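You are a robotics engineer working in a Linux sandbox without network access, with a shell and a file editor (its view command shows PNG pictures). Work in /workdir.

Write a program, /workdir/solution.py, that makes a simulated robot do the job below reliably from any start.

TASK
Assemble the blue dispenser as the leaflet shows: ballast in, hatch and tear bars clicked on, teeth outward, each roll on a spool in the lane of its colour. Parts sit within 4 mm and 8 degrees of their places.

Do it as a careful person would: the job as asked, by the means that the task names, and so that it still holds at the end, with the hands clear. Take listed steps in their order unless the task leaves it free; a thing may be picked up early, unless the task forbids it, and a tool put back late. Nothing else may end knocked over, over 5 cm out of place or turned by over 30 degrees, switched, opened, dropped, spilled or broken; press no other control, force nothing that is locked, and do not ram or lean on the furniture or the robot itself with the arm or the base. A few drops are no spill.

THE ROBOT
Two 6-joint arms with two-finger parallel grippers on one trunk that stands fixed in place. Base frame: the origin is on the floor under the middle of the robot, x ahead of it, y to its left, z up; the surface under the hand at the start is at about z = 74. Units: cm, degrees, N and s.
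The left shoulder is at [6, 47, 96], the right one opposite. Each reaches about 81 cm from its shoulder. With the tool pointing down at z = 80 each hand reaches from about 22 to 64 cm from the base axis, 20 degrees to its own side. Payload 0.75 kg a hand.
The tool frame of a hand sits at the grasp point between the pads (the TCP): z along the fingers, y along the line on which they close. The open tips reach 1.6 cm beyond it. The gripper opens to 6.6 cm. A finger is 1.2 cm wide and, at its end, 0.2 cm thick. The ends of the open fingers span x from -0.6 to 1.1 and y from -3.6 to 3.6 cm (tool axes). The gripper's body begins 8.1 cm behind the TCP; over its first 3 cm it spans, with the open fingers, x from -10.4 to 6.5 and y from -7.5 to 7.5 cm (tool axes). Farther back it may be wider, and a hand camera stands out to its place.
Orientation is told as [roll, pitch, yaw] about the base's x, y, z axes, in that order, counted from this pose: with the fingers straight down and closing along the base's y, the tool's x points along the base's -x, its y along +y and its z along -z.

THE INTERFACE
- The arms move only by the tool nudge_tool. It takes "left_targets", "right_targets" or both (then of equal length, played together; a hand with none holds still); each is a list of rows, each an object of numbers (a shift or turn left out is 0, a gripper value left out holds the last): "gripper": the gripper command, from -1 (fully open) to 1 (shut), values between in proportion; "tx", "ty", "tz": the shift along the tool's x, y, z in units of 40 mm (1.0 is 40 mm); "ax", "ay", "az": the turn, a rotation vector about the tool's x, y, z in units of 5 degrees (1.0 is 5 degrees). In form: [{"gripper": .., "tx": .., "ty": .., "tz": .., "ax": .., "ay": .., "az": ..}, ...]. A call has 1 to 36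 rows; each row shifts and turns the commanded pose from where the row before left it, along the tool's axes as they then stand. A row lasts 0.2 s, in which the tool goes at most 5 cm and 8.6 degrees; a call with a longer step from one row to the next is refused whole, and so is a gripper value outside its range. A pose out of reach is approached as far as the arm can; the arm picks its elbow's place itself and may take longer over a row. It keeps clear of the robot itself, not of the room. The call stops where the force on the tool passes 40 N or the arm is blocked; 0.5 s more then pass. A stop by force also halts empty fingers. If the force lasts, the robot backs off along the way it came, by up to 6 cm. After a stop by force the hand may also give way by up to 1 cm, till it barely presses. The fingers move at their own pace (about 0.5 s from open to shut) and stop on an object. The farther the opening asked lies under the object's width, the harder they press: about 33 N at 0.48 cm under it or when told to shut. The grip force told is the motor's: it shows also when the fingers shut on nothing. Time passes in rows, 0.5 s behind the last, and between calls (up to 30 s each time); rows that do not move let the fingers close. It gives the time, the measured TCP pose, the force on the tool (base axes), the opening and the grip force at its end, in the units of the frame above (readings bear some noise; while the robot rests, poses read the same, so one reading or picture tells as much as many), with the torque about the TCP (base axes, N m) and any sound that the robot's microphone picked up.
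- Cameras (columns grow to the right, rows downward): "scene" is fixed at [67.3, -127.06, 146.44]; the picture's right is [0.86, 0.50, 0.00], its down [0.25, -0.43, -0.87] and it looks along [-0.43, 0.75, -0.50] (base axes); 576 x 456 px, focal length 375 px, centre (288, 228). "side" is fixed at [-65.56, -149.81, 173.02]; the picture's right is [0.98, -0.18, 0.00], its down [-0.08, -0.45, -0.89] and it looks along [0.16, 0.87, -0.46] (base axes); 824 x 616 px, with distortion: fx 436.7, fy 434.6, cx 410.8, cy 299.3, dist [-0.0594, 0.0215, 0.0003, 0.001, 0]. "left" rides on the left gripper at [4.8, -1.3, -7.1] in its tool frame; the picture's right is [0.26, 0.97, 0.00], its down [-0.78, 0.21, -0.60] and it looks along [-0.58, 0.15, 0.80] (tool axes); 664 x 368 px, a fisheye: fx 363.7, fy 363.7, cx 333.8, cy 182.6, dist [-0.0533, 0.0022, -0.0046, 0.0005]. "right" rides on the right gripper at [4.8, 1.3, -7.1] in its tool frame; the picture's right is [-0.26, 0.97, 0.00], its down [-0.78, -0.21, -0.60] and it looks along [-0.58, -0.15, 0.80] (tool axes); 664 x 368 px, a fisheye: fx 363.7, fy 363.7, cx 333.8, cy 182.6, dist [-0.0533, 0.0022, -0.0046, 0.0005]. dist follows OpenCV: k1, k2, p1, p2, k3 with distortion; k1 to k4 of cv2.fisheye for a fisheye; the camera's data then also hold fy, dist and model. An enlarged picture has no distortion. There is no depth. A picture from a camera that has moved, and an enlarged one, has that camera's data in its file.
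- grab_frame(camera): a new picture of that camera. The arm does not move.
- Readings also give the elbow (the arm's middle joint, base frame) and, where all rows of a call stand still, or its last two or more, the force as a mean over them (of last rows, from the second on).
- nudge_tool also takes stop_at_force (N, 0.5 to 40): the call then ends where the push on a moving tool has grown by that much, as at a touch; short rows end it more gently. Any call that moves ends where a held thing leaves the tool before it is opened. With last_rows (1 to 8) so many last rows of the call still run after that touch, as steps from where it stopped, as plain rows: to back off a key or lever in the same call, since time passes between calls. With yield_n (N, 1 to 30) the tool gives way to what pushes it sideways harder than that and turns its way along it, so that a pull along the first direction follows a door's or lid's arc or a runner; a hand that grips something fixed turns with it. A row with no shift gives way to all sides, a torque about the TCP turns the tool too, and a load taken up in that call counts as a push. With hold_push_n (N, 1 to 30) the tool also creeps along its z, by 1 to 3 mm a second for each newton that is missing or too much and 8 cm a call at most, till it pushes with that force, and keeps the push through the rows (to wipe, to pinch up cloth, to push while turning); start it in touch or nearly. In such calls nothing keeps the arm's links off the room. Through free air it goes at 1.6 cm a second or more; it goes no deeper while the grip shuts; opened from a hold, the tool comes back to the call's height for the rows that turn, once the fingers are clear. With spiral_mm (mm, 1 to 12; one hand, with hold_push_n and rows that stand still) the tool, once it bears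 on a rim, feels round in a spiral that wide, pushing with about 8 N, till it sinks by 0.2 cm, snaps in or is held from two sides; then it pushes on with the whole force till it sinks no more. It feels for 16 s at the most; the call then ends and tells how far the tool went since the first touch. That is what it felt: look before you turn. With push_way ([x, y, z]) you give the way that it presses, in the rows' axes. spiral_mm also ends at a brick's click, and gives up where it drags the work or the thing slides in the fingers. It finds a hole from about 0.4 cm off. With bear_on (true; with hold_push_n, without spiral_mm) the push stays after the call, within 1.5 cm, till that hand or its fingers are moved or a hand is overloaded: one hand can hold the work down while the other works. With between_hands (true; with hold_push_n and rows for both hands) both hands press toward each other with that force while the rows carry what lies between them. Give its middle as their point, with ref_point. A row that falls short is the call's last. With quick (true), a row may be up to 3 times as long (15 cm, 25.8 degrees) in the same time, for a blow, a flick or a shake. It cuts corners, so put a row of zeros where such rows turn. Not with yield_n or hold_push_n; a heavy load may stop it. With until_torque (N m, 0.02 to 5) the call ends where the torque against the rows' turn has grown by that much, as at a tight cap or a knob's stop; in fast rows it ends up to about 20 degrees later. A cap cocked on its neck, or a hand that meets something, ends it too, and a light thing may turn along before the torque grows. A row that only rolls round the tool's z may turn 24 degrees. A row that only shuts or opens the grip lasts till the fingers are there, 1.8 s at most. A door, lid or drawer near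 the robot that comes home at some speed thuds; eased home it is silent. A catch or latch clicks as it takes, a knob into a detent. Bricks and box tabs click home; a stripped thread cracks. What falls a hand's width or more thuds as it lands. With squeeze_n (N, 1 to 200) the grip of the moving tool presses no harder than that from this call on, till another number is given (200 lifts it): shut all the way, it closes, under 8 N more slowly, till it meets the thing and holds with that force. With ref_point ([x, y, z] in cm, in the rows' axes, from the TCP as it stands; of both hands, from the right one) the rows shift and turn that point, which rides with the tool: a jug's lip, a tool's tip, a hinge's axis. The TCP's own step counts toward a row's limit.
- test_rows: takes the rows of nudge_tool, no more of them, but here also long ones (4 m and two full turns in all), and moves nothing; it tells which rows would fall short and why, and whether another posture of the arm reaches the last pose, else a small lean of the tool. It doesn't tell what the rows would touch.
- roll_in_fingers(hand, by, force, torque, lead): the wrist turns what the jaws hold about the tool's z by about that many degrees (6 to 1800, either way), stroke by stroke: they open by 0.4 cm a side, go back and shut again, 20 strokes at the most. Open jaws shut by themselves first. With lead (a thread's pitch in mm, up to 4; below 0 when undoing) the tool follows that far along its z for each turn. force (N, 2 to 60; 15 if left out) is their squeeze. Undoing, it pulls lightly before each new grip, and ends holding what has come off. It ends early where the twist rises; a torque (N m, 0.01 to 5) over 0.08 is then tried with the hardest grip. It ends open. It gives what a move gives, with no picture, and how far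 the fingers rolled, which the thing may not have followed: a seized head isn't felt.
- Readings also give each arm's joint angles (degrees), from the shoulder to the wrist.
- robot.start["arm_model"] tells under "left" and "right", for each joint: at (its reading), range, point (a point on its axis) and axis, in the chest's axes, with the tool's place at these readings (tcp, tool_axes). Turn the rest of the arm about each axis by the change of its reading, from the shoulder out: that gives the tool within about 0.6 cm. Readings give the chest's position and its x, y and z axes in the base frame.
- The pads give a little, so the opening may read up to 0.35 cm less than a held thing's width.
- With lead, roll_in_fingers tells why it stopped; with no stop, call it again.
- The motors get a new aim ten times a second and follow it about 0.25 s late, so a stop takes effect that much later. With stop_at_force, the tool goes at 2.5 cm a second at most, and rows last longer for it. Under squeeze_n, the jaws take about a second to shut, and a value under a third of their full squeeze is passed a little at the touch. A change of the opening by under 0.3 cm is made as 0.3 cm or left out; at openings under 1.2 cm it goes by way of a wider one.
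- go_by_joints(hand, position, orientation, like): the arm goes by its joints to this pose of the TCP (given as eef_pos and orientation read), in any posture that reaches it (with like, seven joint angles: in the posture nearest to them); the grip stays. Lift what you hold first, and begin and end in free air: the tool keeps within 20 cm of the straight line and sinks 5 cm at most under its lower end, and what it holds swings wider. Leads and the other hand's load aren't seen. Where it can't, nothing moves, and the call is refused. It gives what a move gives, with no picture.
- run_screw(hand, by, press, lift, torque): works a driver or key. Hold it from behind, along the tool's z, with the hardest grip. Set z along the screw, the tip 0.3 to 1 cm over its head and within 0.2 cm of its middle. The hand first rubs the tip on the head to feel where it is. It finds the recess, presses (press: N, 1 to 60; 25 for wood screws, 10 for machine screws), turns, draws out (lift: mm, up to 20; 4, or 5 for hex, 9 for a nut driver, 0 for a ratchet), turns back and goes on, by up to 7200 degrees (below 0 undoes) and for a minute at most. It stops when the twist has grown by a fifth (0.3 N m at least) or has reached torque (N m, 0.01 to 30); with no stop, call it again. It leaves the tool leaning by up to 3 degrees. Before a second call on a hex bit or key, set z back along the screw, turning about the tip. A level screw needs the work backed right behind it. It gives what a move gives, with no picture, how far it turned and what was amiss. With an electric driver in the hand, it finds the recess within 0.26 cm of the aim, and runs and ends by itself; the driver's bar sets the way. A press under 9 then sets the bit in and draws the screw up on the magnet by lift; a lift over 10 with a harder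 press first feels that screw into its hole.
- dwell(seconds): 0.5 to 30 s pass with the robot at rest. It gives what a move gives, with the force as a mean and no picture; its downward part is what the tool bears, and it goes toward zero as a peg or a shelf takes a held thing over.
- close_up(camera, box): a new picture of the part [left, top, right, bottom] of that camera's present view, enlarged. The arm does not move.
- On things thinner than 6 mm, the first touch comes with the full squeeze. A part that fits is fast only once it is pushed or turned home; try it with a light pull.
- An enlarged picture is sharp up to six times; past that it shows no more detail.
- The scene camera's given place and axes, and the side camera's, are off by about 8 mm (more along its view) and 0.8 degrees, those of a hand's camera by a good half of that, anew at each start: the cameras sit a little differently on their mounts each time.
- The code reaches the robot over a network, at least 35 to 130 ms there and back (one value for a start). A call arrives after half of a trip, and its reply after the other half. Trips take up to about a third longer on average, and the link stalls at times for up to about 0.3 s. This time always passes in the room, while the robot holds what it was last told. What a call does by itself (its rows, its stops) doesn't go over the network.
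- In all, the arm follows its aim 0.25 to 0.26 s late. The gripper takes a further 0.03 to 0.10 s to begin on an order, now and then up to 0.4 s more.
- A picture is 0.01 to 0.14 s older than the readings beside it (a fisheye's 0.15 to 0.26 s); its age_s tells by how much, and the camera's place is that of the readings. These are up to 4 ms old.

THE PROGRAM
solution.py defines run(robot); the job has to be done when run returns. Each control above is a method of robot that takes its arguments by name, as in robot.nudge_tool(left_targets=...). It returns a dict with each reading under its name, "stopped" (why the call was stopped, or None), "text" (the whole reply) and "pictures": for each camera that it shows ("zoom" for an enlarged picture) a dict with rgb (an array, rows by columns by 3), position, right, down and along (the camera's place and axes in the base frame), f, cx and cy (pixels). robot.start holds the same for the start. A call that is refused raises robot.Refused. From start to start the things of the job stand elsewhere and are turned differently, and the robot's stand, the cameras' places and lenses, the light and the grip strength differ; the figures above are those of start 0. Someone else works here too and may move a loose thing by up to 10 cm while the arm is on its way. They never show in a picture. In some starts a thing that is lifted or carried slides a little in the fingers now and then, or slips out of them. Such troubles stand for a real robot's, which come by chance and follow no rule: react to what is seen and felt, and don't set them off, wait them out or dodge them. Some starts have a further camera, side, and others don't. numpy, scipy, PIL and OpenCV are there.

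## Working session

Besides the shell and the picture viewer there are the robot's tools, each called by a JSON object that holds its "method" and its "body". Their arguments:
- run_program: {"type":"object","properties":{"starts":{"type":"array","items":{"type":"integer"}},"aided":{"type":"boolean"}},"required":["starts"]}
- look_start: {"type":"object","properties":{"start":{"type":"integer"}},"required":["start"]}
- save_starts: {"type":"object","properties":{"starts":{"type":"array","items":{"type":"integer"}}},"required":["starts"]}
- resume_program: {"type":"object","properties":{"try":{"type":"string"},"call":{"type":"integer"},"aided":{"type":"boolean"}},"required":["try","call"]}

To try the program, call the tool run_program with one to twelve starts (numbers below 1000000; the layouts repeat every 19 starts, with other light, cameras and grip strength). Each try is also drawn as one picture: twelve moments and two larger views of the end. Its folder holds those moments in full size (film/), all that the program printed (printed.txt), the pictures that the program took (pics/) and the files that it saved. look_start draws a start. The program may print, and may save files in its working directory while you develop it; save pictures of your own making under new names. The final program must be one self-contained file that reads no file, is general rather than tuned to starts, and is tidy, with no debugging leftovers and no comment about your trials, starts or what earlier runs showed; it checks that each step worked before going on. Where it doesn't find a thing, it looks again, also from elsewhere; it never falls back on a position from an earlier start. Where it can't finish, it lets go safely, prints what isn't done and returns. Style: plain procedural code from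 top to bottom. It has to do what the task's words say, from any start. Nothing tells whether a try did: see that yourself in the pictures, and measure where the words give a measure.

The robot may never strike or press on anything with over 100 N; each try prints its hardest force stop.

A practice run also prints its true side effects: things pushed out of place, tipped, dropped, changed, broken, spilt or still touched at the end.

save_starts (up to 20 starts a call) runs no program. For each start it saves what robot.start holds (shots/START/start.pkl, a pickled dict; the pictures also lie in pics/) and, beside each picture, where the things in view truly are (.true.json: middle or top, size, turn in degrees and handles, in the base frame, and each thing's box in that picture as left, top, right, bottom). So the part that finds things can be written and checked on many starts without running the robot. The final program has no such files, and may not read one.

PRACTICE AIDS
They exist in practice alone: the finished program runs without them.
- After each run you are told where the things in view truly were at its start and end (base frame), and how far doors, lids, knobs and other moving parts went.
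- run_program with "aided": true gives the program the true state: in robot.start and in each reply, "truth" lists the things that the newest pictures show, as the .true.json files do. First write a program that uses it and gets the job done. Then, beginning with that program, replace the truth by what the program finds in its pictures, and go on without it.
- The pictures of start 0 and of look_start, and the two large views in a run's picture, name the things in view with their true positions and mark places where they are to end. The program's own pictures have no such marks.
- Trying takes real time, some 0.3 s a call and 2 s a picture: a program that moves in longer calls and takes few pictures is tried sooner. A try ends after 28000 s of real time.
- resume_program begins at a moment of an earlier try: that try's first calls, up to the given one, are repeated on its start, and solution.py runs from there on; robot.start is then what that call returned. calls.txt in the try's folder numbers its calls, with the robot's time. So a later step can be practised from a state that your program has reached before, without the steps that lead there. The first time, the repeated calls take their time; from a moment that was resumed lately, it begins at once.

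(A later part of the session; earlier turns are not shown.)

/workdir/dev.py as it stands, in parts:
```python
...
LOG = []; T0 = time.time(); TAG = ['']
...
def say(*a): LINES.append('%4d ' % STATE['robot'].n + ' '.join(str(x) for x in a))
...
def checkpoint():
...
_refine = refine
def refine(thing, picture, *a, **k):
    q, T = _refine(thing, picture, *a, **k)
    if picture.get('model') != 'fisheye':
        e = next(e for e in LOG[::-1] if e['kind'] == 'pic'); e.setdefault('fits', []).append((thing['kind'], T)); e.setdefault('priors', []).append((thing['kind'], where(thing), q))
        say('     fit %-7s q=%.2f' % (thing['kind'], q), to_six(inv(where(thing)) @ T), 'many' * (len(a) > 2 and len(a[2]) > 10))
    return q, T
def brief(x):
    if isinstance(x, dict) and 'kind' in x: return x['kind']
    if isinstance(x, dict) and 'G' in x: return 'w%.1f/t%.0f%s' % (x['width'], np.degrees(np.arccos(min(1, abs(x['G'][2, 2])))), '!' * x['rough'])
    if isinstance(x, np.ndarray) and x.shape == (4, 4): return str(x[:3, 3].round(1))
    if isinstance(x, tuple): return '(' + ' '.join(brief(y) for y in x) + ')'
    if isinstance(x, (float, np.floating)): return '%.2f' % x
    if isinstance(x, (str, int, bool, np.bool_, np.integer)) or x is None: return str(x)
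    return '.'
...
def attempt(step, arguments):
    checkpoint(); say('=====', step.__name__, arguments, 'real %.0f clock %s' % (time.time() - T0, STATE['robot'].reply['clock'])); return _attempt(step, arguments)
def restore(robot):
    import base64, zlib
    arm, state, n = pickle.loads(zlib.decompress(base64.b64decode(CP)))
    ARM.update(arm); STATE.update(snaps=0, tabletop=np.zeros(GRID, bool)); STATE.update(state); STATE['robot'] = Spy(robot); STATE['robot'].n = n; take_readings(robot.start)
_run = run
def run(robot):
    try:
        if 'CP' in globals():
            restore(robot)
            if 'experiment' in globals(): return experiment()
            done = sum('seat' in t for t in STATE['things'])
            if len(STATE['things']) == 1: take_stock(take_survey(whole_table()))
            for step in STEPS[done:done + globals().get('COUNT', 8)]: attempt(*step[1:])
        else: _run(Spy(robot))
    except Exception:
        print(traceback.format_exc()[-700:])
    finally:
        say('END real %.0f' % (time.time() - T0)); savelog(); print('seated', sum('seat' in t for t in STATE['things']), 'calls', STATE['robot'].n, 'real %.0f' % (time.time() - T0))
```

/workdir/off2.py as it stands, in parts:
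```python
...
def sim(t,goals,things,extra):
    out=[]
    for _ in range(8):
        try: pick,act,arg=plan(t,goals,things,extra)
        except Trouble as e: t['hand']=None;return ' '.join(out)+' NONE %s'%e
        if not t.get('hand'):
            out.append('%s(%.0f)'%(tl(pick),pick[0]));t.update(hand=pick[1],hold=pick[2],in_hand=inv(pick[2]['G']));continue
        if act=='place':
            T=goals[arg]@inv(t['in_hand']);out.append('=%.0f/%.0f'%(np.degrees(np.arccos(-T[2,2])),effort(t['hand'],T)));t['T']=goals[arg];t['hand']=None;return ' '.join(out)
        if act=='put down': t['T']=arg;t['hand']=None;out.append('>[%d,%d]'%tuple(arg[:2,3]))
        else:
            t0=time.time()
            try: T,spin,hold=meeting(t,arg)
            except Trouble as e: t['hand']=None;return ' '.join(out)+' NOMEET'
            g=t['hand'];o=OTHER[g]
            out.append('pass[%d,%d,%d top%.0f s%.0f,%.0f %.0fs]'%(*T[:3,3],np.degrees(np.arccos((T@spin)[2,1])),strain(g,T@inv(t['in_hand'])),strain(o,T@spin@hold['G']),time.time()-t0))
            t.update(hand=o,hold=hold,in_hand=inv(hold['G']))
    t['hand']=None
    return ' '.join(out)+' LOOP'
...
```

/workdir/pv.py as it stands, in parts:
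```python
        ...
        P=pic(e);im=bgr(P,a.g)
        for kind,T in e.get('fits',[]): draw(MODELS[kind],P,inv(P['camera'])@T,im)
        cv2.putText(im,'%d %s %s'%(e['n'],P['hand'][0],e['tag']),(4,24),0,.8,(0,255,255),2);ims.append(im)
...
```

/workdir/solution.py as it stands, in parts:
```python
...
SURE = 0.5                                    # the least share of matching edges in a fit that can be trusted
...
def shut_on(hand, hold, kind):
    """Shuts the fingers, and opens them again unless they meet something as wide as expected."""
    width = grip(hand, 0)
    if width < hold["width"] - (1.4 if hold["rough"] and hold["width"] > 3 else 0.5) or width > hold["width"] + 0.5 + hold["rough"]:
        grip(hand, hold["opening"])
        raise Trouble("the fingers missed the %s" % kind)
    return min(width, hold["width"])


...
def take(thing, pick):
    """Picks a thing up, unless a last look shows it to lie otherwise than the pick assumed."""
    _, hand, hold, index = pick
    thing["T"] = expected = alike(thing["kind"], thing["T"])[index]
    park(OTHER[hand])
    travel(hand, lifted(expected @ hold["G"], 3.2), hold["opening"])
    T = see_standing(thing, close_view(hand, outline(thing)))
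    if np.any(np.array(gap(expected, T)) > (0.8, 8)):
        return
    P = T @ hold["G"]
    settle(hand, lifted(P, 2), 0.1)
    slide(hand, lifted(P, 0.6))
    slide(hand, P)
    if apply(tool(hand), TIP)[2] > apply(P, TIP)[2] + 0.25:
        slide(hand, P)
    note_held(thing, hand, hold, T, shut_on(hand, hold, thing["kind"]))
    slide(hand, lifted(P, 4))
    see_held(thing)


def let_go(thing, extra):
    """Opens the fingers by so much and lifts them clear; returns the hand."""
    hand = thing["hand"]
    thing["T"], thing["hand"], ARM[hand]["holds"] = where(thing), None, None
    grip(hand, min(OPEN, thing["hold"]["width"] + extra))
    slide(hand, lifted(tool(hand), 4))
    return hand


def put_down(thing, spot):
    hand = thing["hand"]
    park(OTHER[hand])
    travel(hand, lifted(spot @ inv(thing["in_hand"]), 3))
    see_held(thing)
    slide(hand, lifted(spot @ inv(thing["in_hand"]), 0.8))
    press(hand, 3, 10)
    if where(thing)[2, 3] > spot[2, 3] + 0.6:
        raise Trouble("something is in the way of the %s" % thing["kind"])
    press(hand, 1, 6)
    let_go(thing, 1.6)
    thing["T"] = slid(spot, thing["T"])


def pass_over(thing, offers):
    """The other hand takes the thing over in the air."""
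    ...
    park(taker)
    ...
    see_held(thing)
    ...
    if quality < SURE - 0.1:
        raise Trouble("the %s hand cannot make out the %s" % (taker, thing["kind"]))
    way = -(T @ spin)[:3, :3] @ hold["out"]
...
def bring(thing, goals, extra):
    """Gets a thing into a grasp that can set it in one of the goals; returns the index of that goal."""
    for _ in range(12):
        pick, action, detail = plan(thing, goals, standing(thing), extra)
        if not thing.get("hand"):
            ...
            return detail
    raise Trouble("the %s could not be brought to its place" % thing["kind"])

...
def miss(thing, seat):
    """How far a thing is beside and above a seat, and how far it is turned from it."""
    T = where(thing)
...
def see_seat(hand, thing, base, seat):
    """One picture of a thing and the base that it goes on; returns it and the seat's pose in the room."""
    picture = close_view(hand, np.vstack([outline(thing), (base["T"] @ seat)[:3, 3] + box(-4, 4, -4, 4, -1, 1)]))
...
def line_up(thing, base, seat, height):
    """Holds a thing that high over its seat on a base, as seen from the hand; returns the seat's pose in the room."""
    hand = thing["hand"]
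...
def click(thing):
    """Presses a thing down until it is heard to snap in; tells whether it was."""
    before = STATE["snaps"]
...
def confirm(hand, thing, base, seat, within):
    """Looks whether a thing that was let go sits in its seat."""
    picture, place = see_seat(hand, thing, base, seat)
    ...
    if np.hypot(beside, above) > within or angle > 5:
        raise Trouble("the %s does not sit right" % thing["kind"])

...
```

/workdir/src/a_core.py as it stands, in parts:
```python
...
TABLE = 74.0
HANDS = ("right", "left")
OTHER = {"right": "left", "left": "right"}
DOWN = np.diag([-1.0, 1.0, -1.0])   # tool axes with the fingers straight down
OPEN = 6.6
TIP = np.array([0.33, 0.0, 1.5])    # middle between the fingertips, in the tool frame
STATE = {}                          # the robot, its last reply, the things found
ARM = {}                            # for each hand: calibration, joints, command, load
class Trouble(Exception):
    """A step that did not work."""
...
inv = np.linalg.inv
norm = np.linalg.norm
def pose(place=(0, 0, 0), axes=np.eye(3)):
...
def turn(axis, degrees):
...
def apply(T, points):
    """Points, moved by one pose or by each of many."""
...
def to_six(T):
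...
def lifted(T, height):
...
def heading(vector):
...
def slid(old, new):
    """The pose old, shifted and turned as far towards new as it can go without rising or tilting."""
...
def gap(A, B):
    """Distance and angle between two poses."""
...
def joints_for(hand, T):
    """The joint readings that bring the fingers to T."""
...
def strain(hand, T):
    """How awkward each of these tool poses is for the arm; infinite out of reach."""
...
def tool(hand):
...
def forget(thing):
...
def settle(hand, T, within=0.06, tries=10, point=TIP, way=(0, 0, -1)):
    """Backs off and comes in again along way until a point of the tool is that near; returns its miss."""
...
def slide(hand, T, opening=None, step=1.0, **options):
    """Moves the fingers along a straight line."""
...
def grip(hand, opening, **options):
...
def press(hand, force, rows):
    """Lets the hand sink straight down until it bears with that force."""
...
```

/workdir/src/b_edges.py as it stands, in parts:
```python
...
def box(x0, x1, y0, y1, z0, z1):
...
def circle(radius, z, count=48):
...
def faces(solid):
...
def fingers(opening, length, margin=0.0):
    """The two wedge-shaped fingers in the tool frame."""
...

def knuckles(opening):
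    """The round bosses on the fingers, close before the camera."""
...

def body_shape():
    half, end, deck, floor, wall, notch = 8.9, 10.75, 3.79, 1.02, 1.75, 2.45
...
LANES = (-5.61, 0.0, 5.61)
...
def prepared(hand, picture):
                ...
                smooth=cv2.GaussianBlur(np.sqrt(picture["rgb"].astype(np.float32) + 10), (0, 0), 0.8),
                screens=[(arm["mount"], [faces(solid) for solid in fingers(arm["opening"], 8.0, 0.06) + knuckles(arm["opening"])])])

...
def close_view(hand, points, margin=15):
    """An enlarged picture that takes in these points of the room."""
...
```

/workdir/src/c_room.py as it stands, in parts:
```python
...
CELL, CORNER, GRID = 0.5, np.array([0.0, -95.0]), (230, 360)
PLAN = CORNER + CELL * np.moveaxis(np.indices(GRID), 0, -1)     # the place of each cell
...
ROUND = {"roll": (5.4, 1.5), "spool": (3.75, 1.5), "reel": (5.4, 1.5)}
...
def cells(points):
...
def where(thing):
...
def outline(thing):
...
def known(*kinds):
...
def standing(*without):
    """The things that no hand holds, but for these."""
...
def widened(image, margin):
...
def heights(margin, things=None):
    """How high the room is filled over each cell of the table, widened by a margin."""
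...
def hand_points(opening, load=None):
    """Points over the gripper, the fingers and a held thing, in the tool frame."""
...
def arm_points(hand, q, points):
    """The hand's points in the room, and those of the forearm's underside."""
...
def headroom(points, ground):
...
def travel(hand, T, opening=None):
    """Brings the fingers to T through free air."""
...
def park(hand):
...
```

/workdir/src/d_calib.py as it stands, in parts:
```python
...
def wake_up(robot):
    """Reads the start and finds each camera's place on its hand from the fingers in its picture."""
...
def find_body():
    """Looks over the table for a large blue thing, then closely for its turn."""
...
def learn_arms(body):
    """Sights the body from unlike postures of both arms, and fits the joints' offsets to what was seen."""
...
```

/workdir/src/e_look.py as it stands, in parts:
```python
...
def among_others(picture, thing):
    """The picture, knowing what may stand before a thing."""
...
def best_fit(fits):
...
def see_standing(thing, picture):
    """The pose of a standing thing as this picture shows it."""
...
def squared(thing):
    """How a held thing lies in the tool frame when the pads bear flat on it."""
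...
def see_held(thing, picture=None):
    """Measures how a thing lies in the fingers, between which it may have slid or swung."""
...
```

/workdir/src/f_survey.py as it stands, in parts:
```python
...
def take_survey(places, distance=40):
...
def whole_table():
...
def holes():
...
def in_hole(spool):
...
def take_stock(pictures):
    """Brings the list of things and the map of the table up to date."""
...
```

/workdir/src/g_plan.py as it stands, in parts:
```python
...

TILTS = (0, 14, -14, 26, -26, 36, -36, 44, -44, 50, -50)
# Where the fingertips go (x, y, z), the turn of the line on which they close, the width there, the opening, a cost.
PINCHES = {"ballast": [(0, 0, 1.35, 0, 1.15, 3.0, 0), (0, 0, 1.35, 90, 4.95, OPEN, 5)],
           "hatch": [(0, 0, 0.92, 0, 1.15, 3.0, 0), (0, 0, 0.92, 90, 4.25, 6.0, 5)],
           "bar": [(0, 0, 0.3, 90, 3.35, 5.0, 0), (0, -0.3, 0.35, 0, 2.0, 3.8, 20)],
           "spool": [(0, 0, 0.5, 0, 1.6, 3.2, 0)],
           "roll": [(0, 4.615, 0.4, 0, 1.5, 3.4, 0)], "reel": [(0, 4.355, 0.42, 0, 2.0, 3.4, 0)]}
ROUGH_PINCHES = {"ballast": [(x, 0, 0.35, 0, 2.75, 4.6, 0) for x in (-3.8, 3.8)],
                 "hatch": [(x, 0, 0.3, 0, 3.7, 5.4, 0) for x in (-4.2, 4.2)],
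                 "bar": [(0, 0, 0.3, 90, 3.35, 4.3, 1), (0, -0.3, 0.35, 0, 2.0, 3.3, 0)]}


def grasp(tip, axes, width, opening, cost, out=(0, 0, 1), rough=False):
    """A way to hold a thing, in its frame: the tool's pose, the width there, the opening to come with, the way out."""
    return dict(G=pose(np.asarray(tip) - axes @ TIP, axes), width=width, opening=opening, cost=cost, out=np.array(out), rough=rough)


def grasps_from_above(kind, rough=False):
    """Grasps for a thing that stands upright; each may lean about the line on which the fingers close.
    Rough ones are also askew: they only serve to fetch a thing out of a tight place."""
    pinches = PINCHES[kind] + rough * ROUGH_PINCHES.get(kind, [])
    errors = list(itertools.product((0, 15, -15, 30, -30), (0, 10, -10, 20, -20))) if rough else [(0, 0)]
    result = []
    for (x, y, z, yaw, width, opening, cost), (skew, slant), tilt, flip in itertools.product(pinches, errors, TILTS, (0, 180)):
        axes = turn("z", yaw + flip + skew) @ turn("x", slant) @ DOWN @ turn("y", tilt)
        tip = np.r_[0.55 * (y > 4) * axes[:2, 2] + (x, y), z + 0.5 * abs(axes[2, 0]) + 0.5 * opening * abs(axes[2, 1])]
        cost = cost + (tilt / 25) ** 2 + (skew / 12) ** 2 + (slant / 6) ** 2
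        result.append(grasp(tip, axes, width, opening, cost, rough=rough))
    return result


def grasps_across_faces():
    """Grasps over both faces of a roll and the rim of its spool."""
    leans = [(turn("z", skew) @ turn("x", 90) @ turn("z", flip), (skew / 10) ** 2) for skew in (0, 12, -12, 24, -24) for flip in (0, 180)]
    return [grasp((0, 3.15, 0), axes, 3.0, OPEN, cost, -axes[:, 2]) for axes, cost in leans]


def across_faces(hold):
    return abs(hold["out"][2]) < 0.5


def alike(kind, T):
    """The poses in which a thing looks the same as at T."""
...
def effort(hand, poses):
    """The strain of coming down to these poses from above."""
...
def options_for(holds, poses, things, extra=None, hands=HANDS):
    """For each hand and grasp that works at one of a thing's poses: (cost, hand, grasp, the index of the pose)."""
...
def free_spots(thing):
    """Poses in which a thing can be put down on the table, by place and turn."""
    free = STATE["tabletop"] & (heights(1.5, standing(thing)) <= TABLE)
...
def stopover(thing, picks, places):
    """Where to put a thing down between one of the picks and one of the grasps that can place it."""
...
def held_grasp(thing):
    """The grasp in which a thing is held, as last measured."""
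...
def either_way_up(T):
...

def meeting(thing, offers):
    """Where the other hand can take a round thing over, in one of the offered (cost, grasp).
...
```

```bash
cd /workdir && python3 - <<'EOF'
p='/workdir/src/g_plan.py'; s=open(p).read()
a=s.index('TILTS = '); b=s.index('def alike')
s=s[:a]+'''TILTS = (0, 14, -14, 26, -26, 36, -36, 44, -44, 50, -50)
# Where the fingertips go, the axis along which they close, the width there, the opening to come with, a cost.
PINCHES = {"ballast": [((0, 0, 1.35), 1, 1.15, 3.0, 0), ((0, 0, 1.35), 0, 4.95, OPEN, 5)],
           "hatch": [((0, 0, 0.92), 1, 1.15, 3.0, 0), ((0, 0, 0.92), 0, 4.25, 6.0, 5)],
           "bar": [((0, 0, 0.3), 0, 3.35, 5.0, 0), ((0, -0.3, 0.35), 1, 2.0, 3.8, 20)],
           "spool": [((0, 0, 0.5), 1, 1.6, 3.2, 0)],
           "roll": [((0, 4.615, 0.4), 1, 1.5, 3.4, 0)], "reel": [((0, 4.355, 0.42), 1, 2.0, 3.4, 0)]}
ROUGH_PINCHES = {"ballast": [((x, 0, 0.6), *across, 0) for x in (-3.7, 3.7) for across in ((1, 2.75, 4.6), (2, 1.15, 2.8))]
                 + [((0, 0, 1.65), 1, 1.15, 3.0, 0), ((0, 0, 1.65), 0, 4.95, OPEN, 0)],
                 "hatch": [((x, 0, 0.55), 1, 3.7, 5.4, 0) for x in (-4.2, 4.2)] + [((x, 0, 0.37), 2, 0.7, 2.2, 0) for x in (-3.8, 3.8)]
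                 + [((0, 0, 1.25), 1, 1.15, 3.0, 0), ((0, 0, 1.25), 0, 4.25, 6.0, 0)],
                 "bar": [((0, 0, 0.55), 0, 3.35, 4.5, 0), ((0, -0.25, 0.6), 1, 2.0, 3.4, 0), ((0, 0, 0.55), 2, 1.1, 2.6, 0)],
                 "spool": [((0, 0, 0.85), 1, 1.6, 3.2, 0), ((0, 2.9, 0), 2, 3.0, 5.0, 0)],
                 "roll": [((0, 4.615, 0.7), 1, 1.5, 3.4, 0), ((0, 4.3, 0), 2, 3.0, 5.0, 0)],
                 "reel": [((0, 4.355, 0.75), 1, 2.0, 3.4, 0), ((0, 3.3, 0), 2, 3.0, 5.4, 0)]}


def grasp(pinch, tip, axes, cost, out, rough=False):
    """A way to hold a thing, in the thing's frame: G is the tool's pose, out the way by which it comes and goes."""
    return dict(zip(("point", "axis", "width", "opening"), pinch), G=pose(tip - axes @ TIP, axes), cost=pinch[4] + cost,
                out=np.array(out), rough=rough)


def backed(hold, distance):
    return pose(distance * hold["out"]) @ hold["G"]


def grasps_from_above(kind):
    """Grasps for a thing that stands upright; each may lean about the line on which the fingers close."""
    result = []
    for pinch, tilt, flip in itertools.product(PINCHES[kind], TILTS, (0, 180)):
        axes = turn("z", 90 * (pinch[1] == 0) + flip) @ DOWN @ turn("y", tilt)
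        tip = pinch[0] + np.r_[0.55 * (kind in ("roll", "reel")) * axes[:2, 2], 0.5 * abs(axes[2, 0])]
        result.append(grasp(pinch, tip, axes, (tilt / 25) ** 2, (0, 0, 1)))
    return result


def grasps_across_faces():
    """Grasps over both faces of a roll and the rim of its spool."""
    pinch = ((0, 3.15, 0), 2, 3.0, OPEN, 0)
    leans = [(turn("z", skew) @ turn("x", 90) @ turn("z", flip), (skew / 10) ** 2) for skew in (0, 12, -12, 24, -24) for flip in (0, 180)]
    return [grasp(pinch, pinch[0], axes, cost, -axes[:, 2]) for axes, cost in leans]


def rough_grasps(thing):
    """Grasps, some of them askew, that only serve to fetch a thing that has fallen over or lies in a tight place."""
    lying, result = thing["T"][:3, :3], []
    errors = [(0, 0), (15, 0), (30, 0), (0, 10), (0, 20), (15, 10), (15, -10), (30, 20), (30, -20)]
    for pinch, (skew, slant), sign, tilt, flip, depth in itertools.product(
            ROUGH_PINCHES[thing["kind"]], errors, (1, -1), TILTS[:9], (0, 180), (0.3, -0.05, -0.4)):
        line = lying[:, pinch[1]]
        rise = np.degrees(np.arcsin(line[2].clip(-1, 1))) + sign * slant
        if abs(rise) < 50:
            level = lying.T @ turn("z", heading(line) - 90 + sign * skew) @ turn("x", rise)
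            axes = level @ turn("z", flip) @ DOWN @ turn("y", tilt)
            cost = (tilt / 25) ** 2 + (skew / 12) ** 2 + (slant / 6) ** 2 + ((0.3 - depth) / 0.25) ** 2
            result.append(grasp(pinch, pinch[0] - depth * level[:, 2], axes, cost, level[:, 2], True))
    return result


'''+s[b:]
a=s.index('def meeting')
s=s[:a]+'''def partners(kind, given, offers):
    """Which of the offered (cost, grasp) leave room for a hand that holds on: (cost, turn of the thing, grasp)."""
    leaving = cKDTree(np.vstack([apply(backed(given, back), hand_points(opening))
                                 for back, opening in ((0, given["width"]), (0, given["opening"]), (2, given["opening"]))]))
    result = []
    for cost, hold in offers:
        own = hand_points(hold["opening"])
        for spin in either_way_up(np.eye(4)) if kind in ROUND else alike(kind, np.eye(4)):
            room = min((leaving.query(apply(spin @ backed(hold, back), own), distance_upper_bound=6)[0] + 0.15 * own[:, 2]).min()
                       for back in (0, 3, 6))
            if room > (1.0 if kind == "bar" else 1.4):
                result.append((cost + hold["cost"] / 2 + 2 / room, spin, hold))
    return result


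def meeting(thing, pick, offers):
    """Where the other hand can take a thing over, in one of the offered (cost, grasp). Returns a cost and
    the thing's pose there, the turn of the thing to which the grasp applies, and the grasp."""
    _, giver, given, _ = pick
    options, ground, reel = partners(thing["kind"], given, offers), heights(2.0), thing["kind"] == "reel"
    if not options:
        return np.inf, None
    angles = STATE["random"].uniform((-180, 90 * reel, -180), (180, 180 - 90 * reel, 180), (30000, 3))
    poses = pose(STATE["random"].uniform((26, -20, 82), (52, 20, 104), (30000, 3)),
                 Rotation.from_euler("ZYZ", angles, degrees=True).as_matrix())

    def awkward(hand, hold, at):
        cost = np.maximum(*(strain(hand, at @ backed(hold, back)) for back in (0, 6)))
        return cost + (reel and hold["axis"] == 2) * (np.arccos(at[..., 2, 1].clip(-1, 1)) / 0.6) ** 2

    def in_free_air(hand, T, points):
        return headroom(arm_points(hand, joints_for(hand, T), points), ground) > 3

    laden, empty = hand_points(OPEN, dict(thing, in_hand=inv(given["G"]))), hand_points(OPEN)
    off_table = widened(~STATE["tabletop"], 4)[tuple(cells(poses[:, :3, 3]).T)]
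    giving = awkward(giver, given, poses) + (poses[:, 2, 3] - 82) / 6 + 4 * off_table
    best = [i for i in np.argsort(giving)[:1200] if giving[i] < np.inf and in_free_air(giver, poses[i] @ given["G"], laden)]
    totals = np.array([cost + giving[best] + awkward(OTHER[giver], hold, poses[best] @ spin) for cost, spin, hold in options])
    for i, j in zip(*np.unravel_index(np.argsort(totals, axis=None)[:1000], totals.shape)) if best else ():
        T, (_, spin, hold) = poses[best[j]], options[i]
        if totals[i, j] < np.inf and in_free_air(OTHER[giver], T @ spin @ hold["G"], empty):
            return totals[i, j], (T, spin, hold)
    return np.inf, None


def cheapest(ways):
    return min(ways, key=lambda way: way[0], default=(np.inf,))


def unlike(picks, count):
    """So many of the picks, the best first, that differ in their hand, pinch or lean."""
    result = []
    for pick in picks:
        if all(pick[1] != other[1] or np.any(np.array(gap(pick[2]["G"], other[2]["G"])) > (2, 30)) for other in result):
            result.append(pick)
    return result[:count]


def detours(thing, picks, holds, places):
    """Ways from the picks to a grasp that can place the thing, by way of the table or of the other hand."""
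    ways = []
    if picks and thing["kind"] != "reel":
        cost, pick, spot = stopover(thing, picks[:20] + unlike(picks[20:], 20), places)
        ways.append((cost + 8, pick, "put down", spot))
    for pick in unlike(picks, 12):
        direct = [(place[0], place[2]) for place in places if place[1] != pick[1]]
        for toll, offers in ((10, direct[:12]), (26 + places[0][0], [(0, hold) for hold in holds if hold["cost"] % 5 < 2.2])):
            toll += pick[0] + (0 if thing["kind"] in ("roll", "reel") else 20)
            if toll + 3 < cheapest(ways)[0]:
                cost, detail = meeting(thing, pick, offers)
                ways.append((toll + cost, pick, "pass", detail))
    return ways


def plan(thing, goals, extra):
    """The pick to begin with, and what to do once the thing is held: ("place", the index of a goal),
    ("put down", a spot on the table) or ("pass", a meeting with the other hand)."""
    kind, things = thing["kind"], standing(thing)
    holds = grasps_across_faces() if kind == "reel" else grasps_from_above(kind)
    places = options_for(holds, goals, things, extra)
    if not places:
        raise Trouble("no hand reaches the place of the %s" % kind)
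    if thing.get("hand"):
        hold = held_grasp(thing)
        picks = [(0, thing["hand"], hold, None)]
        usable = [] if hold["rough"] or (kind == "reel" and hold["axis"] != 2) else [hold]
        ways = [(place[0] - 8, picks[0], "place", place[3]) for place in options_for(usable, goals, things, extra, [thing["hand"]])]
    else:
        poses = alike(kind, thing["T"])
        picks = options_for(grasps_from_above(kind), poses, things) if thing["T"][2, 2] > 0.85 else []
        ways = [(pick[0] + place[0], pick, "place", place[3]) for pick in picks for place in places
                if pick[1] == place[1] and pick[2] is place[2]]
    if cheapest(ways)[0] > 14:
        ways += detours(thing, picks, holds, places)
    if cheapest(ways)[0] > 60 and not thing.get("hand"):
        ways += detours(thing, options_for(rough_grasps(thing), poses, things + [thing]), holds, places)
    if cheapest(ways)[0] == np.inf:
        raise Trouble("no grasp brings the %s to its place" % kind)
    return cheapest(ways)[1:]
'''
open(p,'w').write(s)
EOF
cat > src/h_handle.py <<'EOF'


# ---------------------------------------------------------------- taking, passing and putting down

def seize(thing, hand, hold, T, distance):
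    """Comes in from that distance and shuts the fingers on a thing seen at T."""
    way = -T[:3, :3] @ hold["out"]
    slide(hand, T @ backed(hold, distance))
    settle(hand, T @ backed(hold, distance), 0.11, way=way)
    slide(hand, T @ backed(hold, 0.6))
    for _ in range(2):
        if (apply(T @ hold["G"], TIP) - apply(tool(hand), TIP)) @ way > 0.15:
            slide(hand, T @ hold["G"])
    width = grip(hand, 0)
    if abs(width - hold["width"]) > 0.5:
        grip(hand, hold["opening"])
        slide(hand, T @ backed(hold, distance + 2))
        raise Trouble("the fingers missed the %s" % thing["kind"])
    thing.update(hand=hand, hold=hold, in_hand=inv(tool(hand)) @ T, width=min(width, hold["width"]), fallen=False)
    ARM[hand]["holds"], ARM[OTHER[hand]]["holds"] = thing, None


def take(thing, pick):
    """Picks a thing up, unless a last look shows it to lie otherwise than the pick assumed."""
    _, hand, hold, index = pick
    thing["T"] = expected = alike(thing["kind"], thing["T"])[index]
    park(OTHER[hand])
    travel(hand, expected @ backed(hold, 3.2), hold["opening"])
    T = see_standing(thing, close_view(hand, outline(thing)))
    if np.all(np.array(gap(expected, T)) < (0.8, 8)):
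        seize(thing, hand, hold, T, 2)
        slide(hand, lifted(T @ hold["G"], 4))
        see_held(thing)


def let_go(thing, extra):
    """Opens the fingers by so much and lifts them clear; returns the hand."""
    hand = thing["hand"]
    thing["T"], thing["hand"], ARM[hand]["holds"] = where(thing), None, None
    grip(hand, min(OPEN, thing["hold"]["width"] + extra))
    slide(hand, lifted(tool(hand), 4))
    return hand


def put_down(thing, spot):
    hand = thing["hand"]
    park(OTHER[hand])
    travel(hand, lifted(spot @ inv(thing["in_hand"]), 3))
    see_held(thing)
    slide(hand, lifted(spot @ inv(thing["in_hand"]), 0.8))
    press(hand, 3, 10)
    if where(thing)[2, 3] > spot[2, 3] + 0.6:
        raise Trouble("something is in the way of the %s" % thing["kind"])
    press(hand, 1, 6)
    let_go(thing, 1.6)
    thing["T"] = slid(spot, thing["T"])


def pass_over(thing, T, spin, hold):
    """The other hand takes the thing over in the air, at T."""
    giver, taker, given = thing["hand"], OTHER[thing["hand"]], thing["hold"]
    park(taker)
    travel(giver, T @ inv(thing["in_hand"]))
    see_held(thing)
    travel(taker, where(thing) @ spin @ backed(hold, 5), hold["opening"])
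    picture = close_view(taker, outline(thing))
    picture["screens"].append((inv(tool(giver)) @ picture["camera"], finger_planes(ARM[giver]["opening"])))
    quality, T = refine(thing["kind"], where(thing), picture, np.array([0.4, 0.4, 0.4, 1.5, 1.5, 1.5]))
    if quality < SURE - 0.1:
        raise Trouble("the %s hand cannot make out the %s" % (taker, thing["kind"]))
    away = pose(6 * where(thing)[:3, :3] @ given["out"])
    seize(thing, taker, hold, T @ spin, 3)
    grip(giver, given["opening"])
    slide(giver, away @ tool(giver))
    see_held(thing)
    park(giver)


def bring(thing, goals, extra):
    """Gets a thing into a grasp that can set it in one of the goals; returns the index of that goal."""
    for _ in range(12):
        pick, action, detail = plan(thing, goals, extra)
        if not thing.get("hand"):
            take(thing, pick)
        elif action == "put down":
            put_down(thing, detail)
        elif action == "pass":
            pass_over(thing, *detail)
        else:
            return detail
    raise Trouble("the %s could not be brought to its place" % thing["kind"])


def set_aside(thing):
    """Lowers a held thing on to a free part of the table, however it lies in the fingers, and lets go."""
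    hand = thing["hand"]
    room = ndimage.distance_transform_edt(STATE["tabletop"] & (heights(0) <= TABLE))[::2, ::2] * CELL
    places = np.c_[PLAN[::2, ::2][room > 2], np.full(np.sum(room > 2), TABLE + 2)]
    poses = pose(places)[:, None] @ np.array([pose(axes=turn("z", yaw) @ DOWN) for yaw in range(0, 360, 30)])
    costs = effort(hand, poses) + strain(hand, lifted(poses, 12)) - 3 * room[room > 2].clip(0, 10)[:, None]
    park(OTHER[hand])
    travel(hand, lifted(poses[np.unravel_index(costs.argmin(), costs.shape)], 12))
    for force, rows in ((3, 30), (3, 20), (1, 6)):
        press(hand, force, rows)
    let_go(thing, 2.0)
    forget(thing)


# ---------------------------------------------------------------- setting a held thing into its seat

def miss(thing, seat):
    """How far a thing is beside and above a seat, and how far it is turned from it."""
    T = where(thing)
    angle = np.degrees(np.arccos(min(1, abs(T[:3, 2] @ seat[:3, 2])))) if thing["kind"] in ROUND else gap(T, seat)[1]
    return norm((T - seat)[:2, 3]), (T - seat)[2, 3], angle


def see_seat(hand, thing, base, seat):
    """One picture of a thing and the base that it goes on; returns it and the seat's pose in the room."""
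    picture = close_view(hand, np.vstack([outline(thing), (base["T"] @ seat)[:3, 3] + box(-4, 4, -4, 4, -1, 1)]))
    if thing.get("hand"):
        see_held(thing, picture)
    return picture, see_standing(base, picture) @ seat


def hover(thing, place, height):
    hand, P = thing["hand"], place @ inv(thing["in_hand"])
    slide(hand, lifted(P, height + 0.5))
    slide(hand, lifted(P, height))
    settle(hand, lifted(P, height), point=thing["in_hand"][:3, 3])


def line_up(thing, base, seat, height):
    """Holds a thing that high over its seat on a base, as seen from the hand; returns the seat's pose in the room."""
    hand = thing["hand"]
    park(OTHER[hand])
    travel(hand, lifted(base["T"] @ seat @ inv(thing["in_hand"]), height + 2))
    place = see_seat(hand, thing, base, seat)[1]
    for attempt in range(4):
        hover(thing, place, height)
        place = see_seat(hand, thing, base, seat)[1]
        beside, above, angle = miss(thing, place)
        if abs(above - height) < 0.4 and max(beside / 0.05, angle / 0.8) < 1.5 + attempt / 2:
            break
    return place


def dip(thing, place, height):
    """Goes on straight down until a thing is that high over its place."""
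    slide(thing["hand"], lifted(tool(thing["hand"]), height - miss(thing, place)[1]), step=0.25)


def sink(thing, place, mouth, depth, forces):
    """Lowers a thing into a mouth that high over its place, then with growing force until it is no more than
    depth above the place; tells whether it is."""
    dip(thing, place, mouth)
    for force in forces:
        press(thing["hand"], force, 8 + int(3 * max(0, miss(thing, place)[1])))
        if miss(thing, place)[1] < depth:
            press(thing["hand"], 1, 8)
            return True
    return False


def click(thing, place):
    """Presses a thing down until it is heard to snap in; tells whether it was."""
    STATE["snapped"] = False
    dip(thing, place, 0.25)
    for force, rows in ((4, 6), (30, 10), (35, 10)):
        if not STATE["snapped"]:
            press(thing["hand"], force, rows)
    press(thing["hand"], 8, 8)
    return STATE["snapped"]


def confirm(hand, thing, base, seat, within):
    """Looks whether a thing that was let go sits in its seat."""
    picture, place = see_seat(hand, thing, base, seat)
    picture = among_others(picture, thing)
    quality, thing["T"] = best_fit(refine(thing["kind"], T, picture, UNSETTLED) for T in (place, thing["T"]))
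    beside, above, angle = miss(thing, place)
    if quality < SURE - 0.1:
        forget(thing)
    if quality < SURE - 0.1 or np.hypot(beside, above) > within or angle > 5:
        thing["fallen"] = True
        raise Trouble("the %s does not sit right" % thing["kind"])
EOF
cat > src/i_job.py <<'EOF'


# ---------------------------------------------------------------- the job

WELL, LID = pose((0, -5.36, 1.05)), pose((0, -5.36, 3.34))
POSTS = [pose((x, -9.525, 6.99)) for x in LANES]
AXLES = [pose((x, 3.77, 6.92), turn("y", 90)) for x in LANES]


def loose(*kinds):
    things = [thing for thing in known(*kinds) if "seat" not in thing]
    if not things:
        raise Trouble("no %s is in sight" % kinds[0])
    return sorted(things, key=lambda thing: -1 if thing.get("hand") else thing["T"][0, 3])


def empty(seat):
    return all(gap(seat, thing["seat"])[0] > 0.1 for thing in STATE["things"] if "seat" in thing)


def install(thing, seats, height, extra, go_in, lift=0.0):
    """Brings a part over one of its seats in the body, sets it in by go_in, lets go and checks it."""
    body = known("body")[0]
    for _ in range(3):
        seat = seats[bring(thing, lifted(body["T"] @ seats, lift), extra)]
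        if go_in(thing, line_up(thing, body, seat, height)):
            confirm(let_go(thing, extra), thing, body, seat, 0.4)
            if go_in is click and not STATE["snapped"]:
                raise Trouble("the %s came loose again" % thing["kind"])
            thing.update(seat=seat, T=body["T"] @ seat)
            return
        slide(thing["hand"], lifted(tool(thing["hand"]), height + 1 - miss(thing, body["T"] @ seat)[1]))
        see_held(thing)
    raise Trouble("the %s does not go in" % thing["kind"])


def enter_well(ballast, place):
    return sink(ballast, place, 2.2, 0.35, (4, 6, 9))


def fit_ballast(seat):
    install(loose("ballast")[0], alike("ballast", seat), 3.4, 0.5, enter_well, 1.25)


def fit_hatch(seat):
    install(loose("hatch")[0], alike("hatch", seat), 0.9, 1.0, click)


def fit_bar(_):
    install(loose("bar")[0], np.array([post for post in POSTS if empty(post)]), 1.0, 1.0, click)


def stand_spool(spool):
    """Moves a spool from the table into a hole of the board, where a roll can be slipped over it."""
    board = loose("board")[0]
    free = [hole for hole in holes() if all(norm((hole - other["T"])[:2, 3]) > 7 for other in standing(spool, board))]
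    seats = inv(board["T"]) @ np.vstack([alike("spool", hole) for hole in free or holes()])
    for _ in range(3):
        seat = seats[bring(spool, board["T"] @ seats, 1.4)]
        if sink(spool, line_up(spool, board, seat, 1.3), 0.45, 0.35, (3, 5)):
            confirm(let_go(spool, 1.4), spool, board, seat, 0.35)
            spool["T"] = board["T"] @ seat
            return
    raise Trouble("the spool does not go into the board")


def slip_on(roll):
    """Lowers a roll over a spool that stands in the board; the two then count as one reel."""
    spools = [spool for spool in loose("spool") if in_hole(spool)]
    goals = np.vstack([alike("roll", lifted(spool["T"], 1.3)) for spool in spools])
    for _ in range(3):
        index = bring(roll, goals, 1.6)
        spool = spools[index * len(spools) // len(goals)]
        seat = alike("roll", np.eye(4))[index % (len(goals) // len(spools))]
        place = line_up(roll, spool, seat, 3.5)
        if sink(roll, place, 2.4, 1.6, (3, 5, 7)):
            hand = let_go(roll, 1.6)
            forget(spool)
            roll.update(kind="reel", T=spool["T"])
            see_standing(roll, close_view(hand, outline(roll)))
            return
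        slide(roll["hand"], lifted(tool(roll["hand"]), 4.5 - miss(roll, place)[1]))
    raise Trouble("the roll does not go over the spool")


def enter_lane(reel, place):
    """The roll goes between the walls first; then the spool, which is square in the fingers, finds its notches."""
    if not sink(reel, place, 7.0, 4.6, (2,)):
        return False
    reel["in_hand"] = squared(reel)
    hover(reel, place, 3.0)
    return sink(reel, place, 2.2, 0.35, (4, 5, 6, 8))


def fit_roll(seat):
    lane = LANES.index(seat[0, 3])
    roll = min(loose("roll", "reel"), key=lambda thing: norm(thing["colour"] - STATE["lane colours"][lane]))
    if norm(roll["colour"] - STATE["lane colours"], axis=1).argmin() != lane:
        raise Trouble("no roll of this lane's colour is in sight")
    if roll["kind"] == "roll":
        for spool in loose("spool"):
            in_the_way = not roll.get("hand") and norm((spool["T"] - roll["T"])[:2, 3]) < 8
            if not in_hole(spool) and (in_the_way or not any(map(in_hole, loose("spool")))):
                stand_spool(spool)
        slip_on(roll)
    install(roll, either_way_up(seat), 8.2, 1.0, enter_lane)


STEPS = [("the ballast", fit_ballast, WELL), ("the hatch", fit_hatch, LID)] + [("a tear bar", fit_bar, post) for post in POSTS] \
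    + [("the roll of lane %d" % (lane + 1), fit_roll, axle) for lane, axle in enumerate(AXLES)]


def steps_left():
    return [step for step in STEPS if empty(step[2])]


def recover():
    """Looks at what the hands hold and at the whole table again."""
    for thing in STATE["things"]:
        if thing.get("hand"):
            try:
                see_held(thing)
            except Trouble:
                set_aside(thing)
    take_stock(take_survey(whole_table()))


def attempt(step, seat):
    """Does a step, looking at everything again after each mishap."""
    for tries in range(6):
        try:
            if tries:
                recover()
            return step(seat)
        except Trouble as trouble:
            print("Looking again, as %s." % trouble)
    raise Trouble("a step failed again and again")


def run(robot):
    wake_up(robot)
    try:
        STATE["things"].append(find_body())
        learn_arms(known("body")[0])
        take_stock(take_survey(whole_table()))
        while steps_left():
            attempt(*steps_left()[0][1:])
    except (Trouble, robot.Refused) as trouble:
        print("Stopped, as %s. Not done: %s." % (trouble, ", ".join(step[0] for step in steps_left())))
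    for hand in HANDS:
        if ARM[hand]["holds"]:
            set_aside(ARM[hand]["holds"])
        park(hand)
EOF
python3 - <<'EOF'
p='/workdir/src/b_edges.py'; s=open(p).read()
s=s.replace('''[faces(solid) for solid in fingers(arm["opening"], 8.0, 0.06) + knuckles(arm["opening"])])])''','''finger_planes(arm["opening"]))])''')
a=s.index('def knuckles'); b=s.index('def body_shape')
s=s[:a]+'''def finger_planes(opening):
    """The fingers with their round bosses, as far as they hide things."""
    bosses = [[(1.9 + x, side * (opening / 2 + y), z - 5.08) for x, z, _ in circle(0.88, 0, 12) for y in (0.95, 2.7)]
              for side in (-1, 1)]
    return [faces(solid) for solid in fingers(opening, 8.0, 0.06) + bosses]


'''+s[b:]
open(p,'w').write(s)
p='/workdir/src/h_handle.py'; s=open(p).read()
s=s.replace('''    for _ in range(12):
        pick, action''','''    for other in STATE["things"]:
        if other.get("hand") and other is not thing:
            set_aside(other)
    for _ in range(12):
        pick, action''')
open(p,'w').write(s)
p='/workdir/off2.py'; s=open(p).read()
s=s.replace("plan(t,goals,things,extra)","plan(t,goals,extra)").replace("try: T,spin,hold=meeting(t,arg)","try: T,spin,hold=arg").replace("s%.0f,%.0f %.0fs]","s%.0f,%.0f]").replace(",time.time()-t0))\n            t.update","))\n            t.update")
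open(p,'w').write(s)
p='/workdir/dev.py'; s=open(p).read()
a=s.index('def refine(thing'); b=s.index('def brief')
s=s[:a]+'''def refine(kind, T0, picture, spread, frame=None):
    q, T = _refine(kind, T0, picture, spread, frame)
    if picture.get('model') != 'fisheye' and TAG[-1].split(' ')[0] not in ('recover',):
        e = next(e for e in LOG[::-1] if e['kind'] == 'pic'); e.setdefault('fits', []).append((kind, T)); e.setdefault('priors', []).append((kind, T0, q))
        F = pose(T0[:3, 3]) if frame is None else frame
        say('     fit %-7s q=%.2f' % (kind, q), to_six(inv(F) @ T @ inv(T0) @ F))
    return q, T
'''+s[b:]
s=s.replace("step.__name__, arguments,","step.__name__,")
s=s.replace("STATE.update(snaps=0,","STATE.update(snapped=False,")
s=s.replace('''            done = sum('seat' in t for t in STATE['things'])
''','')
s=s.replace('''            for step in STEPS[done:done + globals().get('COUNT', 8)]: attempt(*step[1:])''','''            for _ in range(globals().get('COUNT', 8)):
                if steps_left(): attempt(*steps_left()[0][1:])''')
s=s.replace('''def restore(robot):''','''_recover = recover
def recover():
    checkpoint()
    if globals().get('STOP_AT_RECOVER', 99) <= STATE.setdefault('recovers', 0): raise RuntimeError('too many recoveries')
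    STATE['recovers'] += 1
    return _recover()
def restore(robot):''')
open(p,'w').write(s)
p='/workdir/pv.py'; s=open(p).read()
s=s.replace("for kind,T in e.get('fits',[]): draw","for kind,T in {k:T for (k,T),_ in sorted(zip(e.get('fits',[]),e.get('priors',[])),key=lambda x:x[1][2])}.items(): draw")
open(p,'w').write(s)
EOF
(python3 off2.py 0 2 4 6 8 10 12 14 16 18 > o1.txt 2>&1 & python3 off2.py 1 3 5 7 9 11 13 15 17 > o2.txt 2>&1; wait); cat o1.txt o2.txt | grep -v "^    R" | cut -c1-330; cat o1.txt o2.txt | grep -c "NONE\|LOOP"
```

```text
Still running in the background as job /tmp/bash_jobs.1000/365377a7ba74 (pid 1497).
```

```bash
cd /workdir && sleep 60; cat o1.txt o2.txt | cut -c1-250
```

```text
0 67s W r0/12(0) >[48,-25] r0/12(0) >[48,-25] r0/12(0) >[48,-25] r0/12(0) >[48,-25] LOOP | H r36/12(2) >[48,-25] r0/12(0) >[48,-25] r0/12(0) >[48,-25] r0/12(0) >[48,-25] LOOP | B r0/34(0) =0/1 | B r14/34(1) =14/0 | B r14/34(1) >[36,-17] r0/34(0) =0/1
    R r26/15(2) pass[36,14,89 top55 s0,1] =14/0 | L l0/20(0) pass[40,-1,91 top17 s1,0] =40/2 | 
    R l14/15(1) =14/0 | L l0/20(0) pass[38,3,92 top22 s1,0] =40/0 | S l0/16(0) =0/0 | 
    R l0/15(0) =0/0 | L l0/20(0) pass[41,-7,91 top15 s1,0] =30/0
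2 65s W r14/12(1) =14/0 | H r0/12(0) >[42,-25] r0/12(0) >[42,-25] r0/12(0) >[42,-25] r0/12(0) >[42,-25] LOOP | B r0/34(0) =0/0 | B r0/34(0) =0/1 | B r0/34(0) >[52,-21] r0/34(0) >[52,-21] r0/34(0) >[52,-21] r0/34(0) >[52,-21] LOOP | 
    R r36/15(2) pass[42,10,91 top83 s0,1] =14/0 | L l0/20(0) pass[42,-8,93 top16 s1,0] pass[42,3,91 top28 s0,0] =30/0 | 
    R l0/15(0) =0/0 | L l0/20(0) pass[42,-12,91 top3 s2,0] =40/0 | 
    R l0/15(0) >[42,29] l0/15(0) >[42,29] l0/15(0) >[42,29] l0/15(0) >[42,29] LOOP | L l36/20(2) pass[41,-6,95 top25 s1,0] =30/0
4 75s W r0/12(0) >[32,-1] r0/12(0) >[32,-1] r0/12(0) >[32,-1] r0/12(0) >[32,-1] LOOP | H r36/37!(6) >[50,-19] r0/12(0) >[32,-3] r0/12(0) >[32,-3] r0/12(0) >[32,-3] LOOP | B r0/34(0) =0/0 | B r0/34(0) >[32,-21] r0/34(0) >[32,-21] r0/34(0) >[32,-21] r0
    R r36/15(2) pass[40,-13,90 top92 s1,0] =14/0 | L l0/20(0) pass[41,-4,91 top11 s1,0] pass[33,-14,83 top41 s0,0] =30/0 | 
    R l0/15(1) >[60,27] l0/15(0) >[60,27] l0/15(0) >[60,27] l0/15(0) >[60,27] LOOP | L l26/20(1) pass[35,-16,85 top21 s1,0] =40/3 | S l0/16(0) =0/0 | 
    R l0/15(0) =0/0 | L l0/20(0) pass[38,-10,91 top8 s1,0] =30/0
6 45s W r0/12(0) =0/0 | H r14/12(1) =14/0 | B r14/34(1) =14/0 | B r0/34(0) =0/0 | B r0/34(0) >[34,-9] r0/34(0) =0/0 | 
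    R r36/15(2) =36/0 | L l36/20(2) pass[35,0,87 top14 s1,0] =30/0 | 
    R l0/15(0) =0/0 | L l0/20(0) pass[36,-9,90 top5 s1,0] =30/0 | S l14/16(1) =14/0 | 
    R l0/15(0) =0/0 | L l0/20(0) pass[34,0,87 top18 s1,0] =30/0
8 86s W r0/12(0) =0/0 | H r14/12(1) =14/0 | B r0/34(0) =0/0 | B r0/34(0) =0/0 | B r0/34(1) =0/0 | 
    R r0/15(0) >[34,-25] r0/15(0) >[34,-25] r0/15(0) >[34,-25] r0/15(0) >[34,-25] LOOP | L l0/20(0) pass[33,-4,92 top12 s1,0] =20/0 | 
    R l36/15(3) =36/0 | L l26/20(1) pass[34,6,88 top29 s0,0] =0/0 | 
    R l0/15(0) =0/0 | L l36/20(2) pass[33,6,86 top27 s1,0] =0/0
10 84s W r0/12(0) >[40,-25] r0/12(0) >[40,-25] r0/12(0) >[40,-25] r0/12(0) >[40,-25] LOOP | H r0/12(0) >[34,-7] r0/12(0) >[34,-7] r0/12(0) >[34,-7] r0/12(0) >[34,-7] LOOP | B r14/34(1) >[30,-17] r0/34(0) =0/1 | B r14/34(1) >[30,-17] r0/34(0) >[30,-17
    R r36/15(2) =36/4 | L l0/20(0) pass[38,-7,91 top6 s1,0] =40/0 | 
    R l0/15(0) =0/0 | L l0/20(0) pass[32,-2,89 top10 s1,0] =52/3 | S l0/16(0) =0/0 | 
    R l0/15(0) =0/0 | L r44/20(4) pass[34,-8,85 top16 s1,0] =42/2
12 55s W r0/12(0) =0/0 | H r26/37!(8) >[38,-43] r0/12(1) =0/0 | B r0/34(0) =0/0 | B r14/34(1) =14/0 | B r0/34(0) =0/0 | 
    R r0/15(0) =0/0 | L l0/20(0) pass[37,0,89 top22 s1,0] =30/0 | 
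    R l26/15(1) =26/0 | L l26/20(1) pass[36,-3,89 top12 s1,0] =10/0 | S r0/16(0) =0/5 | 
    R l0/15(0) =0/0 | L l0/20(0) pass[35,-6,91 top3 s1,0] =0/0
14 73s W r0/12(0) >[32,-9] r0/12(0) >[32,-9] r0/12(0) >[32,-9] r0/12(0) >[32,-9] LOOP | H l0/12(0) =0/5 | B r0/34(0) >[32,-9] r0/34(0) >[32,-9] r0/34(0) >[32,-9] r0/34(0) >[32,-9] LOOP | B l0/34(1) =0/0 | B r26/20(11) =26/3 | 
    R r0/15(0) >[34,1] r0/15(0) >[34,1] r0/15(0) >[34,1] r0/15(0) >[34,1] LOOP | L l0/20(0) pass[36,-3,88 top13 s1,0] pass[40,-8,83 top35 s0,0] =20/0 | 
    R l0/15(0) =0/0 | L l36/20(2) pass[42,-11,87 top7 s1,0] =52/2 | 
    R l14/15(1) =14/0 | L l0/20(0) pass[29,8,83 top34 s1,0] =40/2
1 81s W r0/12(0) >[30,-21] r0/12(0) >[30,-21] r0/12(0) >[30,-21] r0/12(0) >[30,-21] LOOP | H r14/12(1) =14/2 | B r0/34(0) =0/0 | B r0/34(0) >[28,-9] r0/34(0) >[28,-9] r0/34(0) >[28,-9] r0/34(0) >[28,-9] LOOP | B r14/34(1) >[28,-3] l14/34(1) =14/0 | 
    R r0/15(0) >[34,-17] r0/15(0) >[34,-17] r0/15(0) >[34,-17] r0/15(0) >[34,-17] LOOP | L l26/20(1) pass[33,0,86 top11 s1,0] pass[38,-13,82 top43 s0,0] =40/0 | S l0/16(0) =0/0 | 
    R l36/15(3) =36/0 | L r36/20(3) pass[30,-6,83 top19 s1,0] =40/2 | S l0/16(0) =0/0 | 
    R l0/15(0) =0/0 | L l0/20(0) pass[30,-2,84 top14 s1,0] =30/0
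3 42s W r14/12(1) =14/0 | H r0/12(1) =0/0 | B r0/34(0) =0/0 | B r0/34(0) =0/0 | B r26/34(2) =26/0 | 
    R r0/15(0) =0/0 | L l0/20(0) pass[39,2,89 top26 s1,0] =20/0 | 
    R l0/15(0) =0/0 | L l0/20(0) pass[32,4,85 top21 s1,0] =20/0 | 
    R l0/15(0) =0/2 | L l26/20(1) pass[34,7,86 top34 s1,0] =10/0
5 73s W r26/12(1) =26/1 | H r0/12(0) =0/3 | B r0/34(0) >[50,-39] r0/34(0) >[50,-39] r0/34(0) >[50,-39] r0/34(0) >[50,-39] LOOP | B r0/34(1) >[56,-47] r0/34(0) >[56,-47] r0/34(0) >[56,-47] r0/34(0) >[56,-47] LOOP | B r26/34(2) >[56,-57] r0/34(0) >[46,
    R r26/15(1) =26/0 | L l0/20(0) pass[34,-1,90 top21 s1,0] =0/0 | 
    R l14/15(1) =14/2 | L l26/20(1) pass[34,3,85 top21 s1,0] =0/0 | 
    R l0/15(0) >[40,9] l0/15(0) >[40,9] l0/15(0) >[40,9] l0/15(0) >[40,9] LOOP | L l44/20(3) pass[34,0,85 top17 s1,0] =0/0
7 89s W r14/12(1) >[34,5] l0/12(0) =0/5 | H r14/12(1) >[34,5] l0/12(0) =0/5 | B r0/34(0) >[38,-15] r0/34(0) >[38,-15] r0/34(0) >[38,-15] r0/34(0) >[38,-15] LOOP | B r14/34(1) >[32,3] l0/34(0) =0/0 | B r14/34(1) >[32,3] l0/34(0) =0/1 | 
    R r36/15(2) pass[43,-12,87 top57 s1,1] =14/0 | L l0/20(0) pass[41,-4,91 top11 s1,0] pass[32,17,84 top31 s1,0] =30/0 | 
    R l0/15(0) =0/0 | L l0/20(0) pass[38,-3,91 top14 s1,0] pass[33,18,84 top28 s0,0] =40/0 | S r0/16(0) >[34,-1] l0/16(1) =0/0 | 
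    R l0/15(0) =0/0 | L l0/20(0) pass[34,-11,88 top8 s2,0] =40/1
9 91s W r0/12(0) =0/0 | H r0/12(0) =0/0 | B r0/34(0) =0/0 | B r44/34!(7) >[48,-17] r0/34(0) =0/0 | B r26/34(1) >[42,-19] r0/34(0) =0/2 | 
    R r0/15(0) >[36,-19] r0/15(0) >[36,-19] r0/15(0) >[36,-19] r0/15(0) >[36,-19] LOOP | L l0/20(0) pass[31,-4,91 top22 s1,0] =40/0 | 
    R l0/15(0) =0/0 | L r26/20(1) pass[31,-2,90 top22 s1,0] =30/0 | 
    R l0/15(0) =0/0 | L l0/20(0) pass[30,0,92 top17 s1,0] =20/0
11 115s W r0/12(0) =0/2 | H r14/12(2) =14/0 | B r14/34(1) >[40,-33] r0/34(0) =0/1 | B r0/34(0) >[34,-23] r0/34(0) >[34,-23] r0/34(0) >[34,-23] r0/34(0) >[34,-23] LOOP | B r0/34(0) >[52,-25] r0/34(0) >[52,-25] r0/34(0) >[52,-25] r0/34(0) >[52,-25] LOO
    R r0/15(1) >[42,-29] r0/15(0) >[42,-29] r0/15(0) >[42,-29] r0/15(0) >[42,-29] LOOP | L l0/20(0) pass[38,7,92 top31 s1,0] =0/0 | 
    R l0/15(0) =0/0 | L l0/20(0) pass[37,-1,93 top21 s1,0] =0/0 | S r36/16(3) =36/3 | 
    R l0/15(0) =0/0 | L l0/20(0) pass[37,11,89 top35 s1,1] =20/0
13 50s W r14/12(1) =14/0 | H r0/12(0) =0/1 | B r0/34(0) =0/0 | B r14/34(1) =14/3 | B r14/34(1) =14/0 | 
    R r36/15(2) pass[48,-13,90 top96 s1,1] =14/0 | L l0/20(0) pass[38,-3,91 top14 s1,0] =30/0 | 
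    R l14/15(1) =14/0 | L l0/20(0) pass[41,-14,91 top22 s2,0] =30/0 | 
    R l0/15(0) =0/5 | L l26/20(1) pass[36,-10,91 top6 s2,0] =40/0
```

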